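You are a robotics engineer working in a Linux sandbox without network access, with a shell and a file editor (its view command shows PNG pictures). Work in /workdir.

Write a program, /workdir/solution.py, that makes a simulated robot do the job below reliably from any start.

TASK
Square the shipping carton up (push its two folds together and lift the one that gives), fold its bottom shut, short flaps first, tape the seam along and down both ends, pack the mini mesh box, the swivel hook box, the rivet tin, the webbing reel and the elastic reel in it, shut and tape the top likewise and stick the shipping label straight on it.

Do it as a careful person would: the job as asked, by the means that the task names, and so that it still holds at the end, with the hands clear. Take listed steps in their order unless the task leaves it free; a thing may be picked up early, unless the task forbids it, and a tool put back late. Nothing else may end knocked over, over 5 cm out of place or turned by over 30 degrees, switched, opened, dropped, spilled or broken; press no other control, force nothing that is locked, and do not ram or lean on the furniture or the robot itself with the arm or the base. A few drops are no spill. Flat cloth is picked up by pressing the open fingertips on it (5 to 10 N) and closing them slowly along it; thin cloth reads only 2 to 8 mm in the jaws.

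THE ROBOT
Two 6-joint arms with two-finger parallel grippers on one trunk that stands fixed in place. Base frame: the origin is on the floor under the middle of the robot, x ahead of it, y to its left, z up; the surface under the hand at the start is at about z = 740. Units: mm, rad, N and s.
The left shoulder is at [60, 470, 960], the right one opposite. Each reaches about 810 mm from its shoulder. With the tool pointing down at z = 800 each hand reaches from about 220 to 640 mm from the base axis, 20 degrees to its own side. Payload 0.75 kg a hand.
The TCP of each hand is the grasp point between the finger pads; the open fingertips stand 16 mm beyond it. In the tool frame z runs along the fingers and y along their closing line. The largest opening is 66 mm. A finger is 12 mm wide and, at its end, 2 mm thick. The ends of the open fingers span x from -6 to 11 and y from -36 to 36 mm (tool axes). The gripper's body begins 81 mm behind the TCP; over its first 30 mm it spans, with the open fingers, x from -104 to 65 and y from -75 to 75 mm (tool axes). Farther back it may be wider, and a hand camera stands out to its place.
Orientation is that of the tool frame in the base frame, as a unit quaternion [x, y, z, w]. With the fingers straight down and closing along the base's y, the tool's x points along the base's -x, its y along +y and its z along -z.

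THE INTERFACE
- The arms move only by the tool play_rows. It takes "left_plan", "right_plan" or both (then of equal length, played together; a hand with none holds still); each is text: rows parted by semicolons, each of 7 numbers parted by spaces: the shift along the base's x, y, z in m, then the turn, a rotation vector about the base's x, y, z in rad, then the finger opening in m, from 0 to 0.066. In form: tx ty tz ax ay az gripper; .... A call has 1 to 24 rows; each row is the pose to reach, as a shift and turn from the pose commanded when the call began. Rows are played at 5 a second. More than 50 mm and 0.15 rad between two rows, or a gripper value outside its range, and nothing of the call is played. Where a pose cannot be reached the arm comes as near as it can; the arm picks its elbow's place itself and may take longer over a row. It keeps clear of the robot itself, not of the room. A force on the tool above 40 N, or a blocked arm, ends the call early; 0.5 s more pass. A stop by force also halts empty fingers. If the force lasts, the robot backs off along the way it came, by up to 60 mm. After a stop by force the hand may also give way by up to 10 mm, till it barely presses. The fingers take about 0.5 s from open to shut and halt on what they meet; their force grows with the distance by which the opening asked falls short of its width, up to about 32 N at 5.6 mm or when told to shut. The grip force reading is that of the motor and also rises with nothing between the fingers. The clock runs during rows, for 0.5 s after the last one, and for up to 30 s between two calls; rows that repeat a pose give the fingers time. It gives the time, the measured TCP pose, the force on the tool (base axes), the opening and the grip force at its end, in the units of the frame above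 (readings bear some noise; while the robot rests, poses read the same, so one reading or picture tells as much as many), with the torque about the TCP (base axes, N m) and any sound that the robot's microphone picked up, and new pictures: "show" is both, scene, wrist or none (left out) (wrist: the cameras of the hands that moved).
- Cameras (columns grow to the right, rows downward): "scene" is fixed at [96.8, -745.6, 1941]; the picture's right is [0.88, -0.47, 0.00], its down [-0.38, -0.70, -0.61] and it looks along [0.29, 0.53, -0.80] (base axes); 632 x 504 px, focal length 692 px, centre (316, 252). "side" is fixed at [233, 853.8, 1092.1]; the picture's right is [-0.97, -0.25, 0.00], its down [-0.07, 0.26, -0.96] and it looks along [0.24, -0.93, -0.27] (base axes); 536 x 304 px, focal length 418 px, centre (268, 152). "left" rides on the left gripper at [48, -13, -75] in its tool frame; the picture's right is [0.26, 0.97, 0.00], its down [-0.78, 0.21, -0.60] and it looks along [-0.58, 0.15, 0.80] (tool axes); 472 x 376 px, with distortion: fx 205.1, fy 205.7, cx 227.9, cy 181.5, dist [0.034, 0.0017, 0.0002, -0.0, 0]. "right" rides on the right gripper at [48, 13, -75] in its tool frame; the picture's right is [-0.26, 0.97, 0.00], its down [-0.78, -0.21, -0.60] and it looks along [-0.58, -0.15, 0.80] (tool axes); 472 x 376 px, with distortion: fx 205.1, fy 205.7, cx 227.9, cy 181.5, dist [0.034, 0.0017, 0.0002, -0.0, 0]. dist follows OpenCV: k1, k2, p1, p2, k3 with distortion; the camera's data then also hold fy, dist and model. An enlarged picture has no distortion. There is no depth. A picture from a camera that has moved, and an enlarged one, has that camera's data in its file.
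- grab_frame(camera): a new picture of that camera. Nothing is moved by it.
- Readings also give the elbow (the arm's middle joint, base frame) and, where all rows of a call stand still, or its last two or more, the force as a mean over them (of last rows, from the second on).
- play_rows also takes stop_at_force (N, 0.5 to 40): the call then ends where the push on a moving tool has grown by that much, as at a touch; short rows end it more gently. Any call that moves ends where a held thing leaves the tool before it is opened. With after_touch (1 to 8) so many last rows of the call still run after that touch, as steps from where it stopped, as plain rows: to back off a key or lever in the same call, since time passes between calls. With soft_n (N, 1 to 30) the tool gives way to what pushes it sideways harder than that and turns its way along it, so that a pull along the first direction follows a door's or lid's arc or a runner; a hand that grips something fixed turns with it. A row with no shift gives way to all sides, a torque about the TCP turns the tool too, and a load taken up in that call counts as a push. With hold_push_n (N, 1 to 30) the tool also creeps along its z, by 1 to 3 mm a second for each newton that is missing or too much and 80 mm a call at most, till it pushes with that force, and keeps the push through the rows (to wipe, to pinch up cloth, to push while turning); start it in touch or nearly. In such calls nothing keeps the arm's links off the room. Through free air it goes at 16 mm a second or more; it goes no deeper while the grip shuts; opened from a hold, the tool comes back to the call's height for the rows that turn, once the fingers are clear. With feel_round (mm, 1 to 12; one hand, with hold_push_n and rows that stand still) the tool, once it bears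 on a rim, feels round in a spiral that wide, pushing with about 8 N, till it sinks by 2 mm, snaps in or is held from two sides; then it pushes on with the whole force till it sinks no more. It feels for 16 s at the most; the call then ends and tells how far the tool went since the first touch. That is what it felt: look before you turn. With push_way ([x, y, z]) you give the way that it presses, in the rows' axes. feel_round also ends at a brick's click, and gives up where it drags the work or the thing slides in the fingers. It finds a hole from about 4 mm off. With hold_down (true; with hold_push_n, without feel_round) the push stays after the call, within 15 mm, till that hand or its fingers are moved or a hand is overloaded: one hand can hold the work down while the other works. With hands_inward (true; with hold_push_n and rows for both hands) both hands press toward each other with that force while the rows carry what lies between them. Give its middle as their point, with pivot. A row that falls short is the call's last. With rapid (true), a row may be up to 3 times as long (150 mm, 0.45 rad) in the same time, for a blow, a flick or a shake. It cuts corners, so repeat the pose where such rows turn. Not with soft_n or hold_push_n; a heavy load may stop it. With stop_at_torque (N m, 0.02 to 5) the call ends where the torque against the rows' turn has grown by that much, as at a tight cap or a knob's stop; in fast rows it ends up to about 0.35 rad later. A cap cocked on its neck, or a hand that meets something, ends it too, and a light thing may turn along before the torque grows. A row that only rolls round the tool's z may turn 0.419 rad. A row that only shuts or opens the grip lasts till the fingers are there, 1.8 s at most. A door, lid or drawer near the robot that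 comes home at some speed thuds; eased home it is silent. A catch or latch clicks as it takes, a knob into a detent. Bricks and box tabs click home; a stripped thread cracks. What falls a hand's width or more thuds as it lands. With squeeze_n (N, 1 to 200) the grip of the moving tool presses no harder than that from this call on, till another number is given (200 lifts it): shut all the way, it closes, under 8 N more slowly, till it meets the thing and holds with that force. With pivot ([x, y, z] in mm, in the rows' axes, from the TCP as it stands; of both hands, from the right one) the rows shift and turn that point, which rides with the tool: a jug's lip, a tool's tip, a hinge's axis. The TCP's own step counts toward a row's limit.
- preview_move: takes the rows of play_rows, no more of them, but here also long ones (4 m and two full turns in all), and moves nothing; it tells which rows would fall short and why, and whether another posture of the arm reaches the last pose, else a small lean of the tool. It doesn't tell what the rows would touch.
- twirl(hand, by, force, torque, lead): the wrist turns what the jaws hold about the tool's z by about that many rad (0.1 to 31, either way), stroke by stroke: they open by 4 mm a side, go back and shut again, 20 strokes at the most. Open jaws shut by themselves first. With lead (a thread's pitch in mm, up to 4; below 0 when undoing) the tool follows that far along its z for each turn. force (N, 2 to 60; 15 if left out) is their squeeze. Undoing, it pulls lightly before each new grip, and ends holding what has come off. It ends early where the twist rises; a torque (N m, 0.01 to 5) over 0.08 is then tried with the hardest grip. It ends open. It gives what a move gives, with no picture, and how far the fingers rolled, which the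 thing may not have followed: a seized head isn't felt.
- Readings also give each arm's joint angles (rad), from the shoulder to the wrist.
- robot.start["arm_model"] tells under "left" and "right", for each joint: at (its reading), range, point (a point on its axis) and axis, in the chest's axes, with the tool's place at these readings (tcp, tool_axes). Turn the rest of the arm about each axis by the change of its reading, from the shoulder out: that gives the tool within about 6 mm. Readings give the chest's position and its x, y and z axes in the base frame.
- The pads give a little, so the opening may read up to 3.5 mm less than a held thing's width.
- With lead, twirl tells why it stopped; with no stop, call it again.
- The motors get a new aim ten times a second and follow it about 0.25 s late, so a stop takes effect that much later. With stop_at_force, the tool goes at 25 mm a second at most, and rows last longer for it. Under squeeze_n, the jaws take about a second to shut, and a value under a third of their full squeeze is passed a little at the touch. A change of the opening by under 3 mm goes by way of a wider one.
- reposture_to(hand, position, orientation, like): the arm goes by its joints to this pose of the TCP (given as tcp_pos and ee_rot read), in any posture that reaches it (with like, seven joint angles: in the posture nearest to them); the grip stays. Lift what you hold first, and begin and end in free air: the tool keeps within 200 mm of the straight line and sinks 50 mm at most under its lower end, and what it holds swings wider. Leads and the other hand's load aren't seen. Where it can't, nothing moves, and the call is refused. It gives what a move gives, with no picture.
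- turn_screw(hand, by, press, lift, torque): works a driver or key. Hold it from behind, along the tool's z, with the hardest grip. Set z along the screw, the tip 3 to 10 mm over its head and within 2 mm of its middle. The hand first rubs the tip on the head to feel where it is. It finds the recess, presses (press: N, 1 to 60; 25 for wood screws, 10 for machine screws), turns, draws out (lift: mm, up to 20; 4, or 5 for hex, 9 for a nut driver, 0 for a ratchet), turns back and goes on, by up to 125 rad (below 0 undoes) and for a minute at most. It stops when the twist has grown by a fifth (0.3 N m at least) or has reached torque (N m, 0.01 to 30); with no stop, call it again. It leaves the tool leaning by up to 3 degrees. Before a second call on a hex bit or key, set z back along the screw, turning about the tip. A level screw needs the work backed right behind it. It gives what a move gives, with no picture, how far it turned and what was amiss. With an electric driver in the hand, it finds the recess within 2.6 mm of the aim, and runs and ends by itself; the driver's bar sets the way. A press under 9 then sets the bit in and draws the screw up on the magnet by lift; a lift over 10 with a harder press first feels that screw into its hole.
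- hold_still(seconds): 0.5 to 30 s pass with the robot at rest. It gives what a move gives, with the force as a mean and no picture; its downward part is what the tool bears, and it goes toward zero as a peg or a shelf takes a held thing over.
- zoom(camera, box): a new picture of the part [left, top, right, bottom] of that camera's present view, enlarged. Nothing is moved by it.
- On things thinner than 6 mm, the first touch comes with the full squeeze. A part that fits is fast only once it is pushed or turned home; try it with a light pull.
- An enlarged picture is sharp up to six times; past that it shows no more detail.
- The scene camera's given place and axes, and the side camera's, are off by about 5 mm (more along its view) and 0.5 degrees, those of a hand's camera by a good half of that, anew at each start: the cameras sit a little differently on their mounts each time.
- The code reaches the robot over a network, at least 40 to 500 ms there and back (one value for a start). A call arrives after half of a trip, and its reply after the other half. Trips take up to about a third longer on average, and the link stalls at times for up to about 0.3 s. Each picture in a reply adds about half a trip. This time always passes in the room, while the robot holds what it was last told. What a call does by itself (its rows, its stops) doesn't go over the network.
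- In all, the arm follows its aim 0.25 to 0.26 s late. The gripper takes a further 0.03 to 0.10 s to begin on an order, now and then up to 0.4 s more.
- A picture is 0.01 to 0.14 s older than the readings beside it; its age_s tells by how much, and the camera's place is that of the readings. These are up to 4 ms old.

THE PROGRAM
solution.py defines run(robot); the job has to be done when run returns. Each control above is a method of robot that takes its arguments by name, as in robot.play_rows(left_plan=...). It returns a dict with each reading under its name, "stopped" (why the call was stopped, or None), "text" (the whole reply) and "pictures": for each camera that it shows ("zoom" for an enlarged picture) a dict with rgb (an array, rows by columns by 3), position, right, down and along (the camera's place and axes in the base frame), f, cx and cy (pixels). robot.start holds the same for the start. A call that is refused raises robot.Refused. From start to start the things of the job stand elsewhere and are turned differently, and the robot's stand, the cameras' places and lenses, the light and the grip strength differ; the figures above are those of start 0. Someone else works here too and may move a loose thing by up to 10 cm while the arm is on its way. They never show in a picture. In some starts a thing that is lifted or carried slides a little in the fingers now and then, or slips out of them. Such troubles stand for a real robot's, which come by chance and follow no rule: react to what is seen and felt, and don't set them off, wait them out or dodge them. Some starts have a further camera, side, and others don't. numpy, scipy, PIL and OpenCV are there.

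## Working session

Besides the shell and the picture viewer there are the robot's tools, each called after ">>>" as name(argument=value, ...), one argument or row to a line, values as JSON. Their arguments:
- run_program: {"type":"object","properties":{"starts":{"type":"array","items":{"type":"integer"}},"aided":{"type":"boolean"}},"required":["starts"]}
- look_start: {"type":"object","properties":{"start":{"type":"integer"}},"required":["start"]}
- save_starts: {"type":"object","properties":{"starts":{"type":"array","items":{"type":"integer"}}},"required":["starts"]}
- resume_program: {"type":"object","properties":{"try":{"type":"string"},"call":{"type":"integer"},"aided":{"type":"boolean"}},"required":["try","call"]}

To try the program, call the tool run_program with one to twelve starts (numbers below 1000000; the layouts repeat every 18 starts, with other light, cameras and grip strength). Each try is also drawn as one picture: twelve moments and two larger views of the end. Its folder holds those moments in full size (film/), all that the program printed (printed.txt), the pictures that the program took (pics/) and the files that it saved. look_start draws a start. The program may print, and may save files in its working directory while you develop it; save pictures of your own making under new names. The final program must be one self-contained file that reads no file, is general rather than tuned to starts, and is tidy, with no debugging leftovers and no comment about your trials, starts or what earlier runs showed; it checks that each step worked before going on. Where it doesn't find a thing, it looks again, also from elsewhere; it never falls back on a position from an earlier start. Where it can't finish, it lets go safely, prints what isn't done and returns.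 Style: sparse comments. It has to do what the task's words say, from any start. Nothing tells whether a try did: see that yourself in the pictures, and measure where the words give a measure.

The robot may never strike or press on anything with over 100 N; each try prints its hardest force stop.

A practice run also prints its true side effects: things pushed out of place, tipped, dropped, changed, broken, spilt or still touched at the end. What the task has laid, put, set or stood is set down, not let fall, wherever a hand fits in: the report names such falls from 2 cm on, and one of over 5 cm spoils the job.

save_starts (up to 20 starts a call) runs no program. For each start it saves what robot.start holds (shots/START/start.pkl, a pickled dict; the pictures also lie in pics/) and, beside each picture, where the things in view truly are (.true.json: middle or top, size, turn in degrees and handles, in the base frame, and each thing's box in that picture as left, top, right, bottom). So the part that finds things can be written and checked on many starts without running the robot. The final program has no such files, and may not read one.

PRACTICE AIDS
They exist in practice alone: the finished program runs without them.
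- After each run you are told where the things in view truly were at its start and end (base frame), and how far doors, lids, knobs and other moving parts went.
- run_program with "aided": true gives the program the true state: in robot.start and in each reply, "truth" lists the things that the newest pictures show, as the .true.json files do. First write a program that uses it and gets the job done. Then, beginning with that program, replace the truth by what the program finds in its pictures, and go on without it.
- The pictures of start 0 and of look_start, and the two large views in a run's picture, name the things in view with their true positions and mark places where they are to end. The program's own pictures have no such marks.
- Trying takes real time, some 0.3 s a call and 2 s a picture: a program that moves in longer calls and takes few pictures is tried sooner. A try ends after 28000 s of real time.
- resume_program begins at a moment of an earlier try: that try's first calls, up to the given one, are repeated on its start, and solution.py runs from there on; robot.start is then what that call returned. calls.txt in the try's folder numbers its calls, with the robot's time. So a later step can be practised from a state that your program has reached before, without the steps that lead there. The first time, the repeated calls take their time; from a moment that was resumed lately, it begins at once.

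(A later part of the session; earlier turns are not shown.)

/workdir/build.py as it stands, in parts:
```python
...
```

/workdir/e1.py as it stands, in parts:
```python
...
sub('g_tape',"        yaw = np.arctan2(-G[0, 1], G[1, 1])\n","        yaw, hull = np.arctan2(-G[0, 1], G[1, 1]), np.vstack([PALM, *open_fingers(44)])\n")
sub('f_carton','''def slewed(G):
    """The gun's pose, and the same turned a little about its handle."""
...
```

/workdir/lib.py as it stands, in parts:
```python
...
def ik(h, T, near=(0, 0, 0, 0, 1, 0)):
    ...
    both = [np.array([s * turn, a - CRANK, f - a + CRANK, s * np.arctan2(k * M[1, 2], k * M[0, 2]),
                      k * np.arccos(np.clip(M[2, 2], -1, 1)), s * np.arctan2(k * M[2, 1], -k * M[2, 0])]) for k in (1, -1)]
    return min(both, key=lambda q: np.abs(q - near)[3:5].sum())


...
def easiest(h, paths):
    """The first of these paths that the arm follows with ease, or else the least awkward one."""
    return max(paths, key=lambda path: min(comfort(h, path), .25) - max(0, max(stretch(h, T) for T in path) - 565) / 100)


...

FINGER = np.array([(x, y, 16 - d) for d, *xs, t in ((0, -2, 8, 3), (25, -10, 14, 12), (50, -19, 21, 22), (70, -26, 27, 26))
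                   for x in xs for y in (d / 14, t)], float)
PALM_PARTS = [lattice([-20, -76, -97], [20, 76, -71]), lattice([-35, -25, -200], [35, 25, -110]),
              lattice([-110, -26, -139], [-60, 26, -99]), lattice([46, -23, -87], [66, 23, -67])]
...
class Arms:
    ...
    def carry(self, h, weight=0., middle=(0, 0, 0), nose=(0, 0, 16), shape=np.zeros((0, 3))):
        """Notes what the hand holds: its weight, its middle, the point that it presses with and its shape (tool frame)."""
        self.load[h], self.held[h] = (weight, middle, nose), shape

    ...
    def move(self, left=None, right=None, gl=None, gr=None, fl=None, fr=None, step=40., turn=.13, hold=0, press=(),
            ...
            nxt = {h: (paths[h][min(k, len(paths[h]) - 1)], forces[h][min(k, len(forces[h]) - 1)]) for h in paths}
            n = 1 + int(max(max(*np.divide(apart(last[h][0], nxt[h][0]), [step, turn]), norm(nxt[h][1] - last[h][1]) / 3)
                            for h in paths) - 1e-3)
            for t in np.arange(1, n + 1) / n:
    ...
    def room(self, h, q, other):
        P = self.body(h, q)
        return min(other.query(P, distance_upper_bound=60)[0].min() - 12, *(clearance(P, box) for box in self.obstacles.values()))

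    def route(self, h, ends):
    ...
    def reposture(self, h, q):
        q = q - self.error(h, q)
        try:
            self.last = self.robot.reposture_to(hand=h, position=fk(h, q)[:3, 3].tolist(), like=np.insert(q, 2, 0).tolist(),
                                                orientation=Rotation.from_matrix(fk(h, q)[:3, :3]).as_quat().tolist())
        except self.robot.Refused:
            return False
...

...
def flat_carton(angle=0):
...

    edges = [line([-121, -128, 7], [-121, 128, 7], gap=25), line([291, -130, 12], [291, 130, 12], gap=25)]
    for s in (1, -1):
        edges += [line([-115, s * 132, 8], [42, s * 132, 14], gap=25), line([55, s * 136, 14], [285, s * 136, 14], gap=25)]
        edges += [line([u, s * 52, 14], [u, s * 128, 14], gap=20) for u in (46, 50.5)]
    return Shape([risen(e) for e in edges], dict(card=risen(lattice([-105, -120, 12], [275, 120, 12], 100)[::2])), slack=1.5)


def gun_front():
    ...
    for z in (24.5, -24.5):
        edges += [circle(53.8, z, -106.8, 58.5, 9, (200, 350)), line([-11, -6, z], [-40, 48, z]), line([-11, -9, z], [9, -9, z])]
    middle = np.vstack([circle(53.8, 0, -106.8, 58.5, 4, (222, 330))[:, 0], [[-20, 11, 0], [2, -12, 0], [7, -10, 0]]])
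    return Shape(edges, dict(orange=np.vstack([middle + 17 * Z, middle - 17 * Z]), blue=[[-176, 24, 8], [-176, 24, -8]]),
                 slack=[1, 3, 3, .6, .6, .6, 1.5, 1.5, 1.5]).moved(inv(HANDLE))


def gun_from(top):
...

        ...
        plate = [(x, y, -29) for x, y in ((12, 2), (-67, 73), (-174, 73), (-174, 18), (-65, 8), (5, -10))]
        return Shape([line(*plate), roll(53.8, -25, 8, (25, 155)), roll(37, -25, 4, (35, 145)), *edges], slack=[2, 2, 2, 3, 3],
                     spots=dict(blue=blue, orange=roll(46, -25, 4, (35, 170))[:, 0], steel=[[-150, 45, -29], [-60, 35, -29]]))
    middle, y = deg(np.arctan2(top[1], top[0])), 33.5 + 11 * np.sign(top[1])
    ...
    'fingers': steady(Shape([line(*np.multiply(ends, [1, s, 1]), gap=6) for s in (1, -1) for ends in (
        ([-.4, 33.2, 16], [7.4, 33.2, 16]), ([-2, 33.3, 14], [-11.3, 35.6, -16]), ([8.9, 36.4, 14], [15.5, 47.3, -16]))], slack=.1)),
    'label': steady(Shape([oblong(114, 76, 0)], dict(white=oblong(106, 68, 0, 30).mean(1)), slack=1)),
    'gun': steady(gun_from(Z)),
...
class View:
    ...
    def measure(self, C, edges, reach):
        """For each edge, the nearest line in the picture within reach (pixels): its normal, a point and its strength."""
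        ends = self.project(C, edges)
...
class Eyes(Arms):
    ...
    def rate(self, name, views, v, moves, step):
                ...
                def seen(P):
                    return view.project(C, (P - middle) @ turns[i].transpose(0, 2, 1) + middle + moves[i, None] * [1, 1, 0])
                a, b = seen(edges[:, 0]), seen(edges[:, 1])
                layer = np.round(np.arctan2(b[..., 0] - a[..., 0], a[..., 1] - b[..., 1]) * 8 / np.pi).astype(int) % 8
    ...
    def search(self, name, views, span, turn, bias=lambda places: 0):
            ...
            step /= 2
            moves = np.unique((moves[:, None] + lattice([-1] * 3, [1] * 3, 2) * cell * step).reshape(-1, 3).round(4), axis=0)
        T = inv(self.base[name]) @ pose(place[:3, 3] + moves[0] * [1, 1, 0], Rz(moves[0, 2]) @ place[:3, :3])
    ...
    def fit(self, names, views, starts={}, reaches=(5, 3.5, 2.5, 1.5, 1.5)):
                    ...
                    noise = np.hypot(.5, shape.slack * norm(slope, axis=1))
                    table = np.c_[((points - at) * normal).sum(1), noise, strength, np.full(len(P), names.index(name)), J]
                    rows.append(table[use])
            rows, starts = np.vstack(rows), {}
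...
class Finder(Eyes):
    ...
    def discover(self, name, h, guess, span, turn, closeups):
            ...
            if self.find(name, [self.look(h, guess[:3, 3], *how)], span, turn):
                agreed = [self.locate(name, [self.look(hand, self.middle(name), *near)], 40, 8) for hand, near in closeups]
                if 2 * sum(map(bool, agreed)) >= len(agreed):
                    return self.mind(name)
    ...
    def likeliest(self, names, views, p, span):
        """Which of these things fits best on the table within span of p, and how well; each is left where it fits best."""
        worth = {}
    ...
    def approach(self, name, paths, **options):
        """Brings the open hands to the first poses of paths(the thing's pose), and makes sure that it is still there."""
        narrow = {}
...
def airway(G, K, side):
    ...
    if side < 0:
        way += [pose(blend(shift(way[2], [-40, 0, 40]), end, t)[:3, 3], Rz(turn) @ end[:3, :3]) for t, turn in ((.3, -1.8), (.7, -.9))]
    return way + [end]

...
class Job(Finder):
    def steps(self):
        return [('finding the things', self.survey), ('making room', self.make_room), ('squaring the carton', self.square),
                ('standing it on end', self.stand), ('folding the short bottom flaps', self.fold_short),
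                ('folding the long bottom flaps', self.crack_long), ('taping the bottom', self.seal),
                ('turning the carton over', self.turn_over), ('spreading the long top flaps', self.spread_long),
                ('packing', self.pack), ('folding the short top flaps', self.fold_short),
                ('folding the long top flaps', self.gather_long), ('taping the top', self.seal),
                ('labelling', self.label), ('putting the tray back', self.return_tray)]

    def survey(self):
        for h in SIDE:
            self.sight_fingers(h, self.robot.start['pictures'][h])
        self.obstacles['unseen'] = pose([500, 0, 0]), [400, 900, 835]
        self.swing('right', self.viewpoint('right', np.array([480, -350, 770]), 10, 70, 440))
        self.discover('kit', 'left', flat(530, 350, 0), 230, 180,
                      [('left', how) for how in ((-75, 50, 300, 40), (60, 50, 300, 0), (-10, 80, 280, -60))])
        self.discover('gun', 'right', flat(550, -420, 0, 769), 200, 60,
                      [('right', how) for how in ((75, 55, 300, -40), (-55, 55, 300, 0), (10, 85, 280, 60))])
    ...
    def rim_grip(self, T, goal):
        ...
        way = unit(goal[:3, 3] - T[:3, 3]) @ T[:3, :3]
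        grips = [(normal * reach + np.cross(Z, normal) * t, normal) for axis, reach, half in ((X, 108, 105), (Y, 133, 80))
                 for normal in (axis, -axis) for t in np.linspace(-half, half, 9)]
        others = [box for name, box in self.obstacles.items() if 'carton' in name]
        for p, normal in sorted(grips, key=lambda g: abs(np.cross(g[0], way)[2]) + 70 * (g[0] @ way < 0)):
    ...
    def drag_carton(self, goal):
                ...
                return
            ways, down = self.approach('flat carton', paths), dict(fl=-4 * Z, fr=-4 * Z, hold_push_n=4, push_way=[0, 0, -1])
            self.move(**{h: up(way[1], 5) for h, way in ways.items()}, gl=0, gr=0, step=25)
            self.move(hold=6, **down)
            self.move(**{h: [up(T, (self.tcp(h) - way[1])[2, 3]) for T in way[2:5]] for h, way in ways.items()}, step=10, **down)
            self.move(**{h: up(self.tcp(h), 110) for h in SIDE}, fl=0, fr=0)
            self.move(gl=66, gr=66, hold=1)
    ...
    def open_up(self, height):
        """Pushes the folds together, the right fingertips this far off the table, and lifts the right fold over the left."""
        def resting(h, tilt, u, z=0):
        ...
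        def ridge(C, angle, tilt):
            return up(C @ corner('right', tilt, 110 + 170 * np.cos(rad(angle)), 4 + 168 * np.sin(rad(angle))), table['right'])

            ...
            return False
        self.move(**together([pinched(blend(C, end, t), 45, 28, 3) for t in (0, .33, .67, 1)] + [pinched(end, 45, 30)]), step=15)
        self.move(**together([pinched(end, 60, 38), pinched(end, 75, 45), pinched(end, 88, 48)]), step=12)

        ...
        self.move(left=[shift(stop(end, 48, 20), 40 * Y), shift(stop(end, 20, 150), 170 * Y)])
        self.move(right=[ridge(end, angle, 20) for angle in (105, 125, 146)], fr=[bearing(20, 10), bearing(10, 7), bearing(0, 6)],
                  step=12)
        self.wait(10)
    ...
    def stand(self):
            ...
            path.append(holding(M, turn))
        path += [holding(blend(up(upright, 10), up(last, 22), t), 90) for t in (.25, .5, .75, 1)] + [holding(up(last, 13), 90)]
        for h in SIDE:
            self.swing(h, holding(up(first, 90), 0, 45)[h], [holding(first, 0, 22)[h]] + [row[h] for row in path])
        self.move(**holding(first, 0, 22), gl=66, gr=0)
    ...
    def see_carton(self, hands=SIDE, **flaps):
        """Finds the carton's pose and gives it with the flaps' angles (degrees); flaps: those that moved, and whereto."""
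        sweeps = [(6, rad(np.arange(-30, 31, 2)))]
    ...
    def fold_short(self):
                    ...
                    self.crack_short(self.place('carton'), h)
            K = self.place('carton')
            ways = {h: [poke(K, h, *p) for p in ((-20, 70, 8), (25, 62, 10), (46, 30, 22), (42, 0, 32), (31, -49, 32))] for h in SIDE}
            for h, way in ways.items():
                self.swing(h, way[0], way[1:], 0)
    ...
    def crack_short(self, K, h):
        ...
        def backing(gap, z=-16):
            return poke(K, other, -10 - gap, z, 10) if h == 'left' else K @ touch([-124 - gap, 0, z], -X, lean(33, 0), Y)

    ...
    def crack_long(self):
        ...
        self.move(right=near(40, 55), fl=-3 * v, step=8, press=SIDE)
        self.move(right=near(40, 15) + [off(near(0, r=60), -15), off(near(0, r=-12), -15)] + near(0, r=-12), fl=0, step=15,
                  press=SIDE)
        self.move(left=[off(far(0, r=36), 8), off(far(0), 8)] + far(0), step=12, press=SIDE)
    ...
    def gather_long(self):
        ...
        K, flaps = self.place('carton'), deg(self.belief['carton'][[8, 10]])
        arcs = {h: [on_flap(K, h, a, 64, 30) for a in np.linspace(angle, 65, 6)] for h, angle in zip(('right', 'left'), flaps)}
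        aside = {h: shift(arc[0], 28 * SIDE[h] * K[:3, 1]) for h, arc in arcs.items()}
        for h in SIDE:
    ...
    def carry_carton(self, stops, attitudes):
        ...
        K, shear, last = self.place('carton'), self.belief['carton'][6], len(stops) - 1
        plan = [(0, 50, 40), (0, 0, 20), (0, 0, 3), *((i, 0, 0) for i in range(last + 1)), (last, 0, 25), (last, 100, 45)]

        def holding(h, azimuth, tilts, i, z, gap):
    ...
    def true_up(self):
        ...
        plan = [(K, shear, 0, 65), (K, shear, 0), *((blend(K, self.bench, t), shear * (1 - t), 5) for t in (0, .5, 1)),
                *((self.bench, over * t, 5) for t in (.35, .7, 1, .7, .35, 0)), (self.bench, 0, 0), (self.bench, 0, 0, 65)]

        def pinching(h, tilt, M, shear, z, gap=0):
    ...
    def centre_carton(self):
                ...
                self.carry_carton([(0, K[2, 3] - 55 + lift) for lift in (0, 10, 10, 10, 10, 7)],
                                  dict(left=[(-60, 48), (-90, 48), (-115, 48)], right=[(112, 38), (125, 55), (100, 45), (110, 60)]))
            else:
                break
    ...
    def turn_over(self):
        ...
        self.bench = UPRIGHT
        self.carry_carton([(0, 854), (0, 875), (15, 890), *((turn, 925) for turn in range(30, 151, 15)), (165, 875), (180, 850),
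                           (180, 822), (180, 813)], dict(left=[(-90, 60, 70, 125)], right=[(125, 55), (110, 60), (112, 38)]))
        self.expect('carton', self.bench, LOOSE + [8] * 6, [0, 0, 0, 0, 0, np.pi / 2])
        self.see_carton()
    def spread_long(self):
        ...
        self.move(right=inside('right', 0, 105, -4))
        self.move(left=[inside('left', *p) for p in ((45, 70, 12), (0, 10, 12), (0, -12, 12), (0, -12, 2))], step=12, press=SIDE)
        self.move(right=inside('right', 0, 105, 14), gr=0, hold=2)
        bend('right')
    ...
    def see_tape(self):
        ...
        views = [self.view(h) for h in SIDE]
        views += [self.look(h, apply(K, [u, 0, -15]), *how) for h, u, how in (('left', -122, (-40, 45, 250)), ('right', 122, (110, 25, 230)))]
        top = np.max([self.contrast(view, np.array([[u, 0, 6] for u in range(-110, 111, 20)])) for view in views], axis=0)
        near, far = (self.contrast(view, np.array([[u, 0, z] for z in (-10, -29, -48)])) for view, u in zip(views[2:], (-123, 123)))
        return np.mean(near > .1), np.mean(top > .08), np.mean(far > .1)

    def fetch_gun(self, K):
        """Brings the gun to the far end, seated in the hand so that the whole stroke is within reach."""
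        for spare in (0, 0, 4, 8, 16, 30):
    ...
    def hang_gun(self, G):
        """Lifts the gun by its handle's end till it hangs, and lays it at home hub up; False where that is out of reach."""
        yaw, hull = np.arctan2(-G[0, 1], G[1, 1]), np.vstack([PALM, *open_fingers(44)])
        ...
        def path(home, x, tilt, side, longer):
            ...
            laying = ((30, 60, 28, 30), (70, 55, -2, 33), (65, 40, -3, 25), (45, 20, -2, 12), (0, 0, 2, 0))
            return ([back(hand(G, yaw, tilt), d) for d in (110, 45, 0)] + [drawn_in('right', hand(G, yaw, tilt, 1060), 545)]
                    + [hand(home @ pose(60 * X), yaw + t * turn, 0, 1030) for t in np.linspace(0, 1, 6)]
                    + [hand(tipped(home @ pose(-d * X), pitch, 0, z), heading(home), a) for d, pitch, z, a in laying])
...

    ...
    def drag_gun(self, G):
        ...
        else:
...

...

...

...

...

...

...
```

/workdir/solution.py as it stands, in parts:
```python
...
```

```bash
cd /workdir && cat > wrapl.py <<'EOF'
from ed import *
def S(f,a,b): sub(f,a,b)
S('a_geom',"""                      k * np.arccos(np.clip(M[2, 2], -1, 1)), s * np.arctan2(k * M[2, 1], -k * M[2, 0])]) for k in (1, -1)]""",
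"""                      k * np.arccos(np.clip(M[2, 2], -1, 1)), s * np.arctan2(k * M[2, 1], -k * M[2, 0])])
            for k in (1, -1)]""")
S('a_geom',"""    return max(paths, key=lambda path: min(comfort(h, path), .25) - max(0, max(stretch(h, T) for T in path) - 565) / 100)""",
"""    def worth(path):
        return min(comfort(h, path), .25) - max(0, max(stretch(h, T) for T in path) - 565) / 100

    return max(paths, key=worth)""")
S('b_motion',"""FINGER = np.array([(x, y, 16 - d) for d, *xs, t in ((0, -2, 8, 3), (25, -10, 14, 12), (50, -19, 21, 22), (70, -26, 27, 26))
""","""FINGER = np.array([(x, y, 16 - d)
                   for d, *xs, t in ((0, -2, 8, 3), (25, -10, 14, 12), (50, -19, 21, 22), (70, -26, 27, 26))
""")
S('b_motion',"Notes what the hand holds: its weight, its middle, the point that it presses with and its shape (tool frame).","Notes what the hand holds: its weight, middle, the point that it presses with and its shape (tool frame).")
S('b_motion',"""            n = 1 + int(max(max(*np.divide(apart(last[h][0], nxt[h][0]), [step, turn]), norm(nxt[h][1] - last[h][1]) / 3)
                            for h in paths) - 1e-3)""",
"""            n = 1 + int(max(max(*np.divide(apart(last[h][0], nxt[h][0]), [step, turn]),
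                                norm(nxt[h][1] - last[h][1]) / 3) for h in paths) - 1e-3)""")
S('b_motion',""" - 12, *(clearance(P, box) for box in self.obstacles.values()))""",""" - 12,
                   *(clearance(P, box) for box in self.obstacles.values()))""")
S('b_motion',"""        q = q - self.error(h, q)
        try:
            self.last = self.robot.reposture_to(hand=h, position=fk(h, q)[:3, 3].tolist(), like=np.insert(q, 2, 0).tolist(),
                                                orientation=Rotation.from_matrix(fk(h, q)[:3, :3]).as_quat().tolist())""",
"""        q = q - self.error(h, q)
        T = fk(h, q)
        try:
            self.last = self.robot.reposture_to(hand=h, position=T[:3, 3].tolist(), like=np.insert(q, 2, 0).tolist(),
                                                orientation=Rotation.from_matrix(T[:3, :3]).as_quat().tolist())""")
S('c_shapes',"""gap=25), line([55, s * 136, 14]""","""gap=25),
                  line([55, s * 136, 14]""")
S('c_shapes',"""    return Shape([risen(e) for e in edges], dict(card=risen(lattice([-105, -120, 12], [275, 120, 12], 100)[::2])), slack=1.5)""",
"""    card = lattice([-105, -120, 12], [275, 120, 12], 100)[::2]
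    return Shape([risen(e) for e in edges], dict(card=risen(card)), slack=1.5)""")
S('c_shapes',"""[-40, 48, z]), line([-11, -9, z]""","""[-40, 48, z]),
                  line([-11, -9, z]""")
S('c_shapes',"""    return Shape(edges, dict(orange=np.vstack([middle + 17 * Z, middle - 17 * Z]), blue=[[-176, 24, 8], [-176, 24, -8]]),
                 slack=[1, 3, 3, .6, .6, .6, 1.5, 1.5, 1.5]).moved(inv(HANDLE))""",
"""    spots = dict(orange=np.vstack([middle + 17 * Z, middle - 17 * Z]), blue=[[-176, 24, 8], [-176, 24, -8]])
    return Shape(edges, spots, slack=[1, 3, 3, .6, .6, .6, 1.5, 1.5, 1.5]).moved(inv(HANDLE))""")
S('c_shapes',"""        return Shape([line(*plate), roll(53.8, -25, 8, (25, 155)), roll(37, -25, 4, (35, 145)), *edges], slack=[2, 2, 2, 3, 3],
                     spots=dict(blue=blue, orange=roll(46, -25, 4, (35, 170))[:, 0], steel=[[-150, 45, -29], [-60, 35, -29]]))""",
"""        spots = dict(blue=blue, orange=roll(46, -25, 4, (35, 170))[:, 0], steel=[[-150, 45, -29], [-60, 35, -29]])
        return Shape([line(*plate), roll(53.8, -25, 8, (25, 155)), roll(37, -25, 4, (35, 145)), *edges], spots,
                     slack=[2, 2, 2, 3, 3])""")
S('c_shapes',"""[-11.3, 35.6, -16]), ([8.9""","""[-11.3, 35.6, -16]),
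        ([8.9""")
S('d_sight',"For each edge, the nearest line in the picture within reach (pixels): its normal, a point and its strength.","For each edge, the picture's nearest line within reach (pixels): its normal, a point and its strength.")
S('d_sight',"""                    return view.project(C, (P - middle) @ turns[i].transpose(0, 2, 1) + middle + moves[i, None] * [1, 1, 0])
""","""                    turned = (P - middle) @ turns[i].transpose(0, 2, 1)
                    return view.project(C, turned + middle + moves[i, None] * [1, 1, 0])

""")
S('d_sight',"""            moves = np.unique((moves[:, None] + lattice([-1] * 3, [1] * 3, 2) * cell * step).reshape(-1, 3).round(4), axis=0)""",
"""            finer = moves[:, None] + lattice([-1] * 3, [1] * 3, 2) * cell * step
            moves = np.unique(finer.reshape(-1, 3).round(4), axis=0)""")
S('d_sight',"""                    table = np.c_[((points - at) * normal).sum(1), noise, strength, np.full(len(P), names.index(name)), J]
                    rows.append(table[use])""",
"""                    owner = np.full(len(P), names.index(name))
                    rows.append(np.c_[((points - at) * normal).sum(1), noise, strength, owner, J][use])""")
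S('e_find',"""40, 8) for hand, near in closeups]""","""40, 8)
                          for hand, near in closeups]""")
S('e_find',"Which of these things fits best on the table within span of p, and how well; each is left where it fits best.","Which of these things fits best within span of p, and how well; each is left where it fits best.")
S('e_find',"Brings the open hands to the first poses of paths(the thing's pose), and makes sure that it is still there.","Brings the open hands to the first poses of paths(the thing's pose), and sees that it is still there.")
S('f_carton',"""@ end[:3, :3]) for t, turn in""","""@ end[:3, :3])
                for t, turn in""")
between('f_carton',"        return [('finding the things'","\n    def survey","""        return [('finding the things', self.survey),
                ('making room', self.make_room),
                ('squaring the carton', self.square),
                ('standing it on end', self.stand),
                ('folding the short bottom flaps', self.fold_short),
                ('folding the long bottom flaps', self.crack_long),
                ('taping the bottom', self.seal),
                ('turning the carton over', self.turn_over),
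                ('spreading the long top flaps', self.spread_long),
                ('packing', self.pack),
                ('folding the short top flaps', self.fold_short),
                ('folding the long top flaps', self.gather_long),
                ('taping the top', self.seal),
                ('labelling', self.label),
                ('putting the tray back', self.return_tray)]
""")
S('f_carton',"""normal) for axis, reach, half in ((X, 108, 105), (Y, 133, 80))
""","""normal)
                 for axis, reach, half in ((X, 108, 105), (Y, 133, 80))
""")
S('f_carton',"""            ways, down = self.approach('flat carton', paths), dict(fl=-4 * Z, fr=-4 * Z, hold_push_n=4, push_way=[0, 0, -1])
""","""            ways = self.approach('flat carton', paths)
            down = dict(fl=-4 * Z, fr=-4 * Z, hold_push_n=4, push_way=[0, 0, -1])
""")
S('f_carton',"""for T in way[2:5]] for h, way in ways.items()}, step=10, **down)""","""for T in way[2:5]] for h, way in ways.items()},
                      step=10, **down)""")
S('f_carton',"Pushes the folds together, the right fingertips this far off the table, and lifts the right fold over the left.","Pushes the folds together, the right fingertips this far off the table, and lifts the right fold over.")
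S('f_carton',"""            return up(C @ corner('right', tilt, 110 + 170 * np.cos(rad(angle)), 4 + 168 * np.sin(rad(angle))), table['right'])""",
"""            u, z = 110 + 170 * np.cos(rad(angle)), 4 + 168 * np.sin(rad(angle))
            return up(C @ corner('right', tilt, u, z), table['right'])""")
S('f_carton',"""+ [pinched(end, 45, 30)]), step=15)""","""+ [pinched(end, 45, 30)]),
                  step=15)""")
S('f_carton',"""(105, 125, 146)], fr=[bearing(20, 10), bearing(10, 7), bearing(0, 6)],
                  step=12)""","""(105, 125, 146)],
                  fr=[bearing(20, 10), bearing(10, 7), bearing(0, 6)], step=12)""")
S('f_carton',"""for t in (.25, .5, .75, 1)] + [holding(up(last, 13), 90)]
""","""for t in (.25, .5, .75, 1)]
        path.append(holding(up(last, 13), 90))
""")
S('f_carton',"Finds the carton's pose and gives it with the flaps' angles (degrees); flaps: those that moved, and whereto.","Gives the carton's pose and its flaps' angles (degrees); flaps: those that moved, and whereto.")
S('f_carton',"""(31, -49, 32))] for h in SIDE}""","""(31, -49, 32))]
                    for h in SIDE}""")
S('f_carton',"""            return poke(K, other, -10 - gap, z, 10) if h == 'left' else K @ touch([-124 - gap, 0, z], -X, lean(33, 0), Y)""",
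"""            if other == 'right':
                return poke(K, other, -10 - gap, z, 10)
            return K @ touch([-124 - gap, 0, z], -X, lean(33, 0), Y)""")
S('f_carton',"""+ near(0, r=-12), fl=0, step=15,
                  press=SIDE)""","""+ near(0, r=-12),
                  fl=0, step=15, press=SIDE)""")
S('f_carton',"""np.linspace(angle, 65, 6)] for h, angle in""","""np.linspace(angle, 65, 6)]
                for h, angle in""")
S('f_carton',"""for i in range(last + 1)), (last, 0, 25), (last, 100, 45)]""","""for i in range(last + 1)),
                (last, 0, 25), (last, 100, 45)]""")
S('f_carton',""".35, 0)), (self.bench, 0, 0), (self.bench, 0, 0, 65)]""",""".35, 0)),
                (self.bench, 0, 0), (self.bench, 0, 0, 65)]""")
S('f_carton',"""(-115, 48)], right=[(112, 38)""","""(-115, 48)],
                                       right=[(112, 38)""")
S('f_carton',"""        self.carry_carton([(0, 854), (0, 875), (15, 890), *((turn, 925) for turn in range(30, 151, 15)), (165, 875), (180, 850),
                           (180, 822), (180, 813)], dict(left=[(-90, 60, 70, 125)], right=[(125, 55), (110, 60), (112, 38)]))""",
"""        self.carry_carton([(0, 854), (0, 875), (15, 890), *((turn, 925) for turn in range(30, 151, 15)),
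                           (165, 875), (180, 850), (180, 822), (180, 813)],
                          dict(left=[(-90, 60, 70, 125)], right=[(125, 55), (110, 60), (112, 38)]))""")
S('f_carton',"""(0, -12, 2))], step=12, press=SIDE)""","""(0, -12, 2))],
                  step=12, press=SIDE)""")
S('g_tape',"""        views += [self.look(h, apply(K, [u, 0, -15]), *how) for h, u, how in (('left', -122, (-40, 45, 250)), ('right', 122, (110, 25, 230)))]
        top = np.max([self.contrast(view, np.array([[u, 0, 6] for u in range(-110, 111, 20)])) for view in views], axis=0)
        near, far = (self.contrast(view, np.array([[u, 0, z] for z in (-10, -29, -48)])) for view, u in zip(views[2:], (-123, 123)))
""","""        views += [self.look(h, apply(K, [u, 0, -15]), *how)
                  for h, u, how in (('left', -122, (-40, 45, 250)), ('right', 122, (110, 25, 230)))]
        seam = np.array([[u, 0, 6] for u in range(-110, 111, 20)])
        top = np.max([self.contrast(view, seam) for view in views], axis=0)
        near, far = (self.contrast(view, np.array([[u, 0, z] for z in (-10, -29, -48)]))
                     for view, u in zip(views[2:], (-123, 123)))
""")
S('g_tape',"Lifts the gun by its handle's end till it hangs, and lays it at home hub up; False where that is out of reach.","Lifts the gun by its handle's end till it hangs, and lays it at home hub up; False if out of reach.")
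S('g_tape',"""for d in (110, 45, 0)] + [drawn_in(""","""for d in (110, 45, 0)]
                    + [drawn_in(""")
S('g_tape',"""        choices = itertools.product(slewed(self.home['gun'], (0, -15, 15)), (-245, -230), (0, 20, -20, 35, -35), (1, -1), (0, 1))""",
"""        homes = slewed(self.home['gun'], (0, -15, 15))
        choices = itertools.product(homes, (-245, -230), (0, 20, -20, 35, -35), (1, -1), (0, 1))""")
S('g_tape',"""            step = max((Rz(rad(a)) @ unit(step) * np.clip(norm(step), 50, 150) for a in (0, -20, 20, -40, 40, -70, 70)), key=room)""",
"""            step = unit(step) * np.clip(norm(step), 50, 150)
            step = max([Rz(rad(a)) @ step for a in (0, -20, 20, -40, 40, -70, 70)], key=room)""")
S('g_tape',"""90 * G[:3, 0])] + [tipped(G, a, 0)""","""90 * G[:3, 0])]
                    + [tipped(G, a, 0)""")
S('g_tape',"""        return any(self.roll(stop, step=20, hold=1) and self.see_gun() for stop in ((205, 28, 0), (185, 15, 0), (230, 20, 5)))""",
"""        shown = (205, 28, 0), (185, 15, 0), (230, 20, 5)
        return any(self.roll(stop, step=20, hold=1) and self.see_gun() for stop in shown)""")
S('g_tape',"""        K = self.place('carton')
        return self.go('right', [gun_at(K, *stop) @ self.gun for stop in stops], force=-push * Z, step=step, turn=.06, **options)""",
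"""        path = [gun_at(self.place('carton'), *stop) @ self.gun for stop in stops]
        return self.go('right', path, force=-push * Z, step=step, turn=.06, **options)""")
S('g_tape',"Takes the roller along an end wall through these stops (height, slant, how far the hand turns on to press).","Takes the roller along an end wall through these stops (height, slant, the hand's further turn to press).")
S('g_tape',"""@ inv(grip) @ self.gun for z, slant, pry in stops]""","""@ inv(grip) @ self.gun
                for z, slant, pry in stops]""")
S('g_tape',"Presses the roller on an end wall till the gun pries the jaws; gives the turn that it takes, or 0 if it slips over.","Presses the roller on an end wall till the gun pries the jaws; gives the turn, or 0 if it slips over.")
S('g_tape',"""np.linspace(angle, 0, 5)], step=12, turn=.08,
                  press=SIDE)""","""np.linspace(angle, 0, 5)],
                  step=12, turn=.08, press=SIDE)""")
S('h_pack',"""            home = np.arctan2(*(shoulder('left') - p)[1::-1])
""","""            home = unit(shoulder('left') - p)[:2]
""")
S('h_pack',"""for turn in turns if np.cos(turn - home) > -.01],
                    key=lambda G: min([8] + [clearance(apply(G, fingers), box) for box in others]) + G[:2, 0] @ unit(shoulder('left') - p)[:2])
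            return dict(left=[within_reach(p + 110 * Z, heading(G), tilt), G, within_reach(p + 190 * Z, heading(G), tilt)])""",
"""for turn in turns if np.cos(turn - np.arctan2(*home[::-1])) > -.01],
                    key=lambda G: min([8] + [clearance(apply(G, fingers), box) for box in others]) + G[:2, 0] @ home)
            above, high = (within_reach(p + z * Z, heading(G), tilt) for z in (110, 190))
            return dict(left=[above, G, high])""")
S('h_pack',"""            _, G, high = self.approach(name, paths, turn=90 * ('box' in name), bias=bias, spread=loose_item(name))['left']
""","""            ways = self.approach(name, paths, turn=90 * ('box' in name), bias=bias, spread=loose_item(name))
            _, G, high = ways['left']
""")
S('h_pack',"""            return [up(back(T, 60), 80), back(T, 40), T] + [shift(T, x * L[:3, 0] + z * Z) for x, z in ((-5, 20), (10, 55), (20, 130))]""",
"""            peeling = [shift(T, x * L[:3, 0] + z * Z) for x, z in ((-5, 20), (10, 55), (20, 130))]
            return [up(back(T, 60), 80), back(T, 40), T, *peeling]""")
S('h_pack',"""            return min(comfort('right', path(skew)), comfort('right', later(pinch(skew))), .2) + min(room - 6, 0) / 50 - abs(skew) / 1000""",
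"""            easy = min(comfort('right', path(skew)), comfort('right', later(pinch(skew))), .2)
            return easy + min(room - 6, 0) / 50 - abs(skew) / 1000""")
EOF
cat ed.py; python3 wrapl.py && python3 build.py && awk 'length>120{print FILENAME":"FNR":"length": "$0}' src/*.py; python3 - <<'EOF'
import ast,difflib
a=ast.unparse(ast.parse(open('/tmp/lib_before.py').read())).split('\n');b=ast.unparse(ast.parse(open('/workdir/lib.py').read())).split('\n')
for l in difflib.unified_diff(a,b,lineterm='',n=0):
    if l[0] in '+-' and '"""' not in l: print(l[:260])
EOF
```

```text
def sub(f,a,b,n=1):
    p='/workdir/src/'+f+'.py' if '.' not in f else '/workdir/'+f;s=open(p).read()
    assert s.count(a)>=1,('missing',a[:60]);assert n==0 or s.count(a)==n,('count',s.count(a),a[:60]);open(p,'w').write(s.replace(a,b))
def between(f,a,b,new):
    p='/workdir/src/'+f+'.py' if '.' not in f else '/workdir/'+f;s=open(p).read();i=s.index(a);j=s.index(b,i+1) if b else len(s);open(p,'w').write(s[:i]+new+s[j:])
--- 
+++ 
-    return max(paths, key=lambda path: min(comfort(h, path), 0.25) - max(0, max((stretch(h, T) for T in path)) - 565) / 100)
+
+    def worth(path):
+        return min(comfort(h, path), 0.25) - max(0, max((stretch(h, T) for T in path)) - 565) / 100
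+    return max(paths, key=worth)
+        T = fk(h, q)
-            self.last = self.robot.reposture_to(hand=h, position=fk(h, q)[:3, 3].tolist(), like=np.insert(q, 2, 0).tolist(), orientation=Rotation.from_matrix(fk(h, q)[:3, :3]).as_quat().tolist())
+            self.last = self.robot.reposture_to(hand=h, position=T[:3, 3].tolist(), like=np.insert(q, 2, 0).tolist(), orientation=Rotation.from_matrix(T[:3, :3]).as_quat().tolist())
-    return Shape([risen(e) for e in edges], dict(card=risen(lattice([-105, -120, 12], [275, 120, 12], 100)[::2])), slack=1.5)
+    card = lattice([-105, -120, 12], [275, 120, 12], 100)[::2]
+    return Shape([risen(e) for e in edges], dict(card=risen(card)), slack=1.5)
-    return Shape(edges, dict(orange=np.vstack([middle + 17 * Z, middle - 17 * Z]), blue=[[-176, 24, 8], [-176, 24, -8]]), slack=[1, 3, 3, 0.6, 0.6, 0.6, 1.5, 1.5, 1.5]).moved(inv(HANDLE))
+    spots = dict(orange=np.vstack([middle + 17 * Z, middle - 17 * Z]), blue=[[-176, 24, 8], [-176, 24, -8]])
+    return Shape(edges, spots, slack=[1, 3, 3, 0.6, 0.6, 0.6, 1.5, 1.5, 1.5]).moved(inv(HANDLE))
-        return Shape([line(*plate), roll(53.8, -25, 8, (25, 155)), roll(37, -25, 4, (35, 145)), *edges], slack=[2, 2, 2, 3, 3], spots=dict(blue=blue, orange=roll(46, -25, 4, (35, 170))[:, 0], steel=[[-150, 45, -29], [-60, 35, -29]]))
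+        spots = dict(blue=blue, orange=roll(46, -25, 4, (35, 170))[:, 0], steel=[[-150, 45, -29], [-60, 35, -29]])
+        return Shape([line(*plate), roll(53.8, -25, 8, (25, 155)), roll(37, -25, 4, (35, 145)), *edges], spots, slack=[2, 2, 2, 3, 3])
-                    return view.project(C, (P - middle) @ turns[i].transpose(0, 2, 1) + middle + moves[i, None] * [1, 1, 0])
+                    turned = (P - middle) @ turns[i].transpose(0, 2, 1)
+                    return view.project(C, turned + middle + moves[i, None] * [1, 1, 0])
-            moves = np.unique((moves[:, None] + lattice([-1] * 3, [1] * 3, 2) * cell * step).reshape(-1, 3).round(4), axis=0)
+            finer = moves[:, None] + lattice([-1] * 3, [1] * 3, 2) * cell * step
+            moves = np.unique(finer.reshape(-1, 3).round(4), axis=0)
-                    table = np.c_[((points - at) * normal).sum(1), noise, strength, np.full(len(P), names.index(name)), J]
-                    rows.append(table[use])
+                    owner = np.full(len(P), names.index(name))
+                    rows.append(np.c_[((points - at) * normal).sum(1), noise, strength, owner, J][use])
-            ways, down = (self.approach('flat carton', paths), dict(fl=-4 * Z, fr=-4 * Z, hold_push_n=4, push_way=[0, 0, -1]))
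+            ways = self.approach('flat carton', paths)
+            down = dict(fl=-4 * Z, fr=-4 * Z, hold_push_n=4, push_way=[0, 0, -1])
-            return up(C @ corner('right', tilt, 110 + 170 * np.cos(rad(angle)), 4 + 168 * np.sin(rad(angle))), table['right'])
+            u, z = (110 + 170 * np.cos(rad(angle)), 4 + 168 * np.sin(rad(angle)))
+            return up(C @ corner('right', tilt, u, z), table['right'])
-        path += [holding(blend(up(upright, 10), up(last, 22), t), 90) for t in (0.25, 0.5, 0.75, 1)] + [holding(up(last, 13), 90)]
+        path += [holding(blend(up(upright, 10), up(last, 22), t), 90) for t in (0.25, 0.5, 0.75, 1)]
+        path.append(holding(up(last, 13), 90))
-            return poke(K, other, -10 - gap, z, 10) if h == 'left' else K @ touch([-124 - gap, 0, z], -X, lean(33, 0), Y)
+            if other == 'right':
+                return poke(K, other, -10 - gap, z, 10)
+            return K @ touch([-124 - gap, 0, z], -X, lean(33, 0), Y)
-        top = np.max([self.contrast(view, np.array([[u, 0, 6] for u in range(-110, 111, 20)])) for view in views], axis=0)
+        seam = np.array([[u, 0, 6] for u in range(-110, 111, 20)])
+        top = np.max([self.contrast(view, seam) for view in views], axis=0)
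-        choices = itertools.product(slewed(self.home['gun'], (0, -15, 15)), (-245, -230), (0, 20, -20, 35, -35), (1, -1), (0, 1))
+        homes = slewed(self.home['gun'], (0, -15, 15))
+        choices = itertools.product(homes, (-245, -230), (0, 20, -20, 35, -35), (1, -1), (0, 1))
-            step = max((Rz(rad(a)) @ unit(step) * np.clip(norm(step), 50, 150) for a in (0, -20, 20, -40, 40, -70, 70)), key=room)
+            step = unit(step) * np.clip(norm(step), 50, 150)
+            step = max([Rz(rad(a)) @ step for a in (0, -20, 20, -40, 40, -70, 70)], key=room)
-        return any((self.roll(stop, step=20, hold=1) and self.see_gun() for stop in ((205, 28, 0), (185, 15, 0), (230, 20, 5))))
+        shown = ((205, 28, 0), (185, 15, 0), (230, 20, 5))
+        return any((self.roll(stop, step=20, hold=1) and self.see_gun() for stop in shown))
-        K = self.place('carton')
-        return self.go('right', [gun_at(K, *stop) @ self.gun for stop in stops], force=-push * Z, step=step, turn=0.06, **options)
+        path = [gun_at(self.place('carton'), *stop) @ self.gun for stop in stops]
+        return self.go('right', path, force=-push * Z, step=step, turn=0.06, **options)
-            home = np.arctan2(*(shoulder('left') - p)[1::-1])
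+            home = unit(shoulder('left') - p)[:2]
-            G = max([within_reach(p, turn, tilt) for turn in turns if np.cos(turn - home) > -0.01], key=lambda G: min([8] + [clearance(apply(G, fingers), box) for box in others]) + G[:2, 0] @ unit(shoulder('left') - p)[:2])
-            return dict(left=[within_reach(p + 110 * Z, heading(G), tilt), G, within_reach(p + 190 * Z, heading(G), tilt)])
+            G = max([within_reach(p, turn, tilt) for turn in turns if np.cos(turn - np.arctan2(*home[::-1])) > -0.01], key=lambda G: min([8] + [clearance(apply(G, fingers), box) for box in others]) + G[:2, 0] @ home)
+            above, high = (within_reach(p + z * Z, heading(G), tilt) for z in (110, 190))
+            return dict(left=[above, G, high])
-            _, G, high = self.approach(name, paths, turn=90 * ('box' in name), bias=bias, spread=loose_item(name))['left']
+            ways = self.approach(name, paths, turn=90 * ('box' in name), bias=bias, spread=loose_item(name))
+            _, G, high = ways['left']
-            return [up(back(T, 60), 80), back(T, 40), T] + [shift(T, x * L[:3, 0] + z * Z) for x, z in ((-5, 20), (10, 55), (20, 130))]
+            peeling = [shift(T, x * L[:3, 0] + z * Z) for x, z in ((-5, 20), (10, 55), (20, 130))]
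+            return [up(back(T, 60), 80), back(T, 40), T, *peeling]
-            return min(comfort('right', path(skew)), comfort('right', later(pinch(skew))), 0.2) + min(room - 6, 0) / 50 - abs(skew) / 1000
+            easy = min(comfort('right', path(skew)), comfort('right', later(pinch(skew))), 0.2)
+            return easy + min(room - 6, 0) / 50 - abs(skew) / 1000
```

```bash
cd /workdir && cat > bx.py <<'EOF'
from dropx import *
class Mix(Dropper):
    def crack_long(s):
        super().crack_long();s.armed=PLAN[START%12] if START in DROPS else None
DROPS=(135,137,141)
EOF
cat > solution.py <<'EOF'
import sys;sys.path.insert(0,'/workdir')
from bx import *
run=runner(cls=Mix,CHEAT=(),GUNTRUTH=False)
EOF
python3 -c "import runpy;print(runpy.run_path('solution.py')['run'])"; python3 dry.py 0 7 2>&1 | tail -8
```

```text
<function runner.<locals>.run at 0x7faaf6694400>
  ! stroke:1959 rub:1907 {'rplat': -14}
  stretch {('r', 'crack_short', 1463): 574, ('r', 'crack_short', 1468): 578, ('r', 'swing', 478): 574, ('r', 'fold_short', 1441): 573, ('r', 'fold_short', 1444): 576, ('r', 'look', 1006): 576}
0 t 1214 calls 524 tray [0. 0.]
  reach 535  reach 548  ! bear:1913 rub:1907 {'rplat': 12}
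  ! stroke:1958 rub:1907 {'rplat': -18}
  ! stroke:1959 rub:1907 {'rplat': -14}
  stretch {('r', 'crack_short', 1463): 574, ('r', 'crack_short', 1468): 578, ('r', 'swing', 478): 574, ('r', 'fold_short', 1441): 573, ('r', 'fold_short', 1444): 576, ('r', 'look', 1006): 576, ('r', 'take_gun', 1864): 577, ('r', 'lay_gun', 1973): 586}
7 t 1135 calls 494 tray [0. 0.]
```

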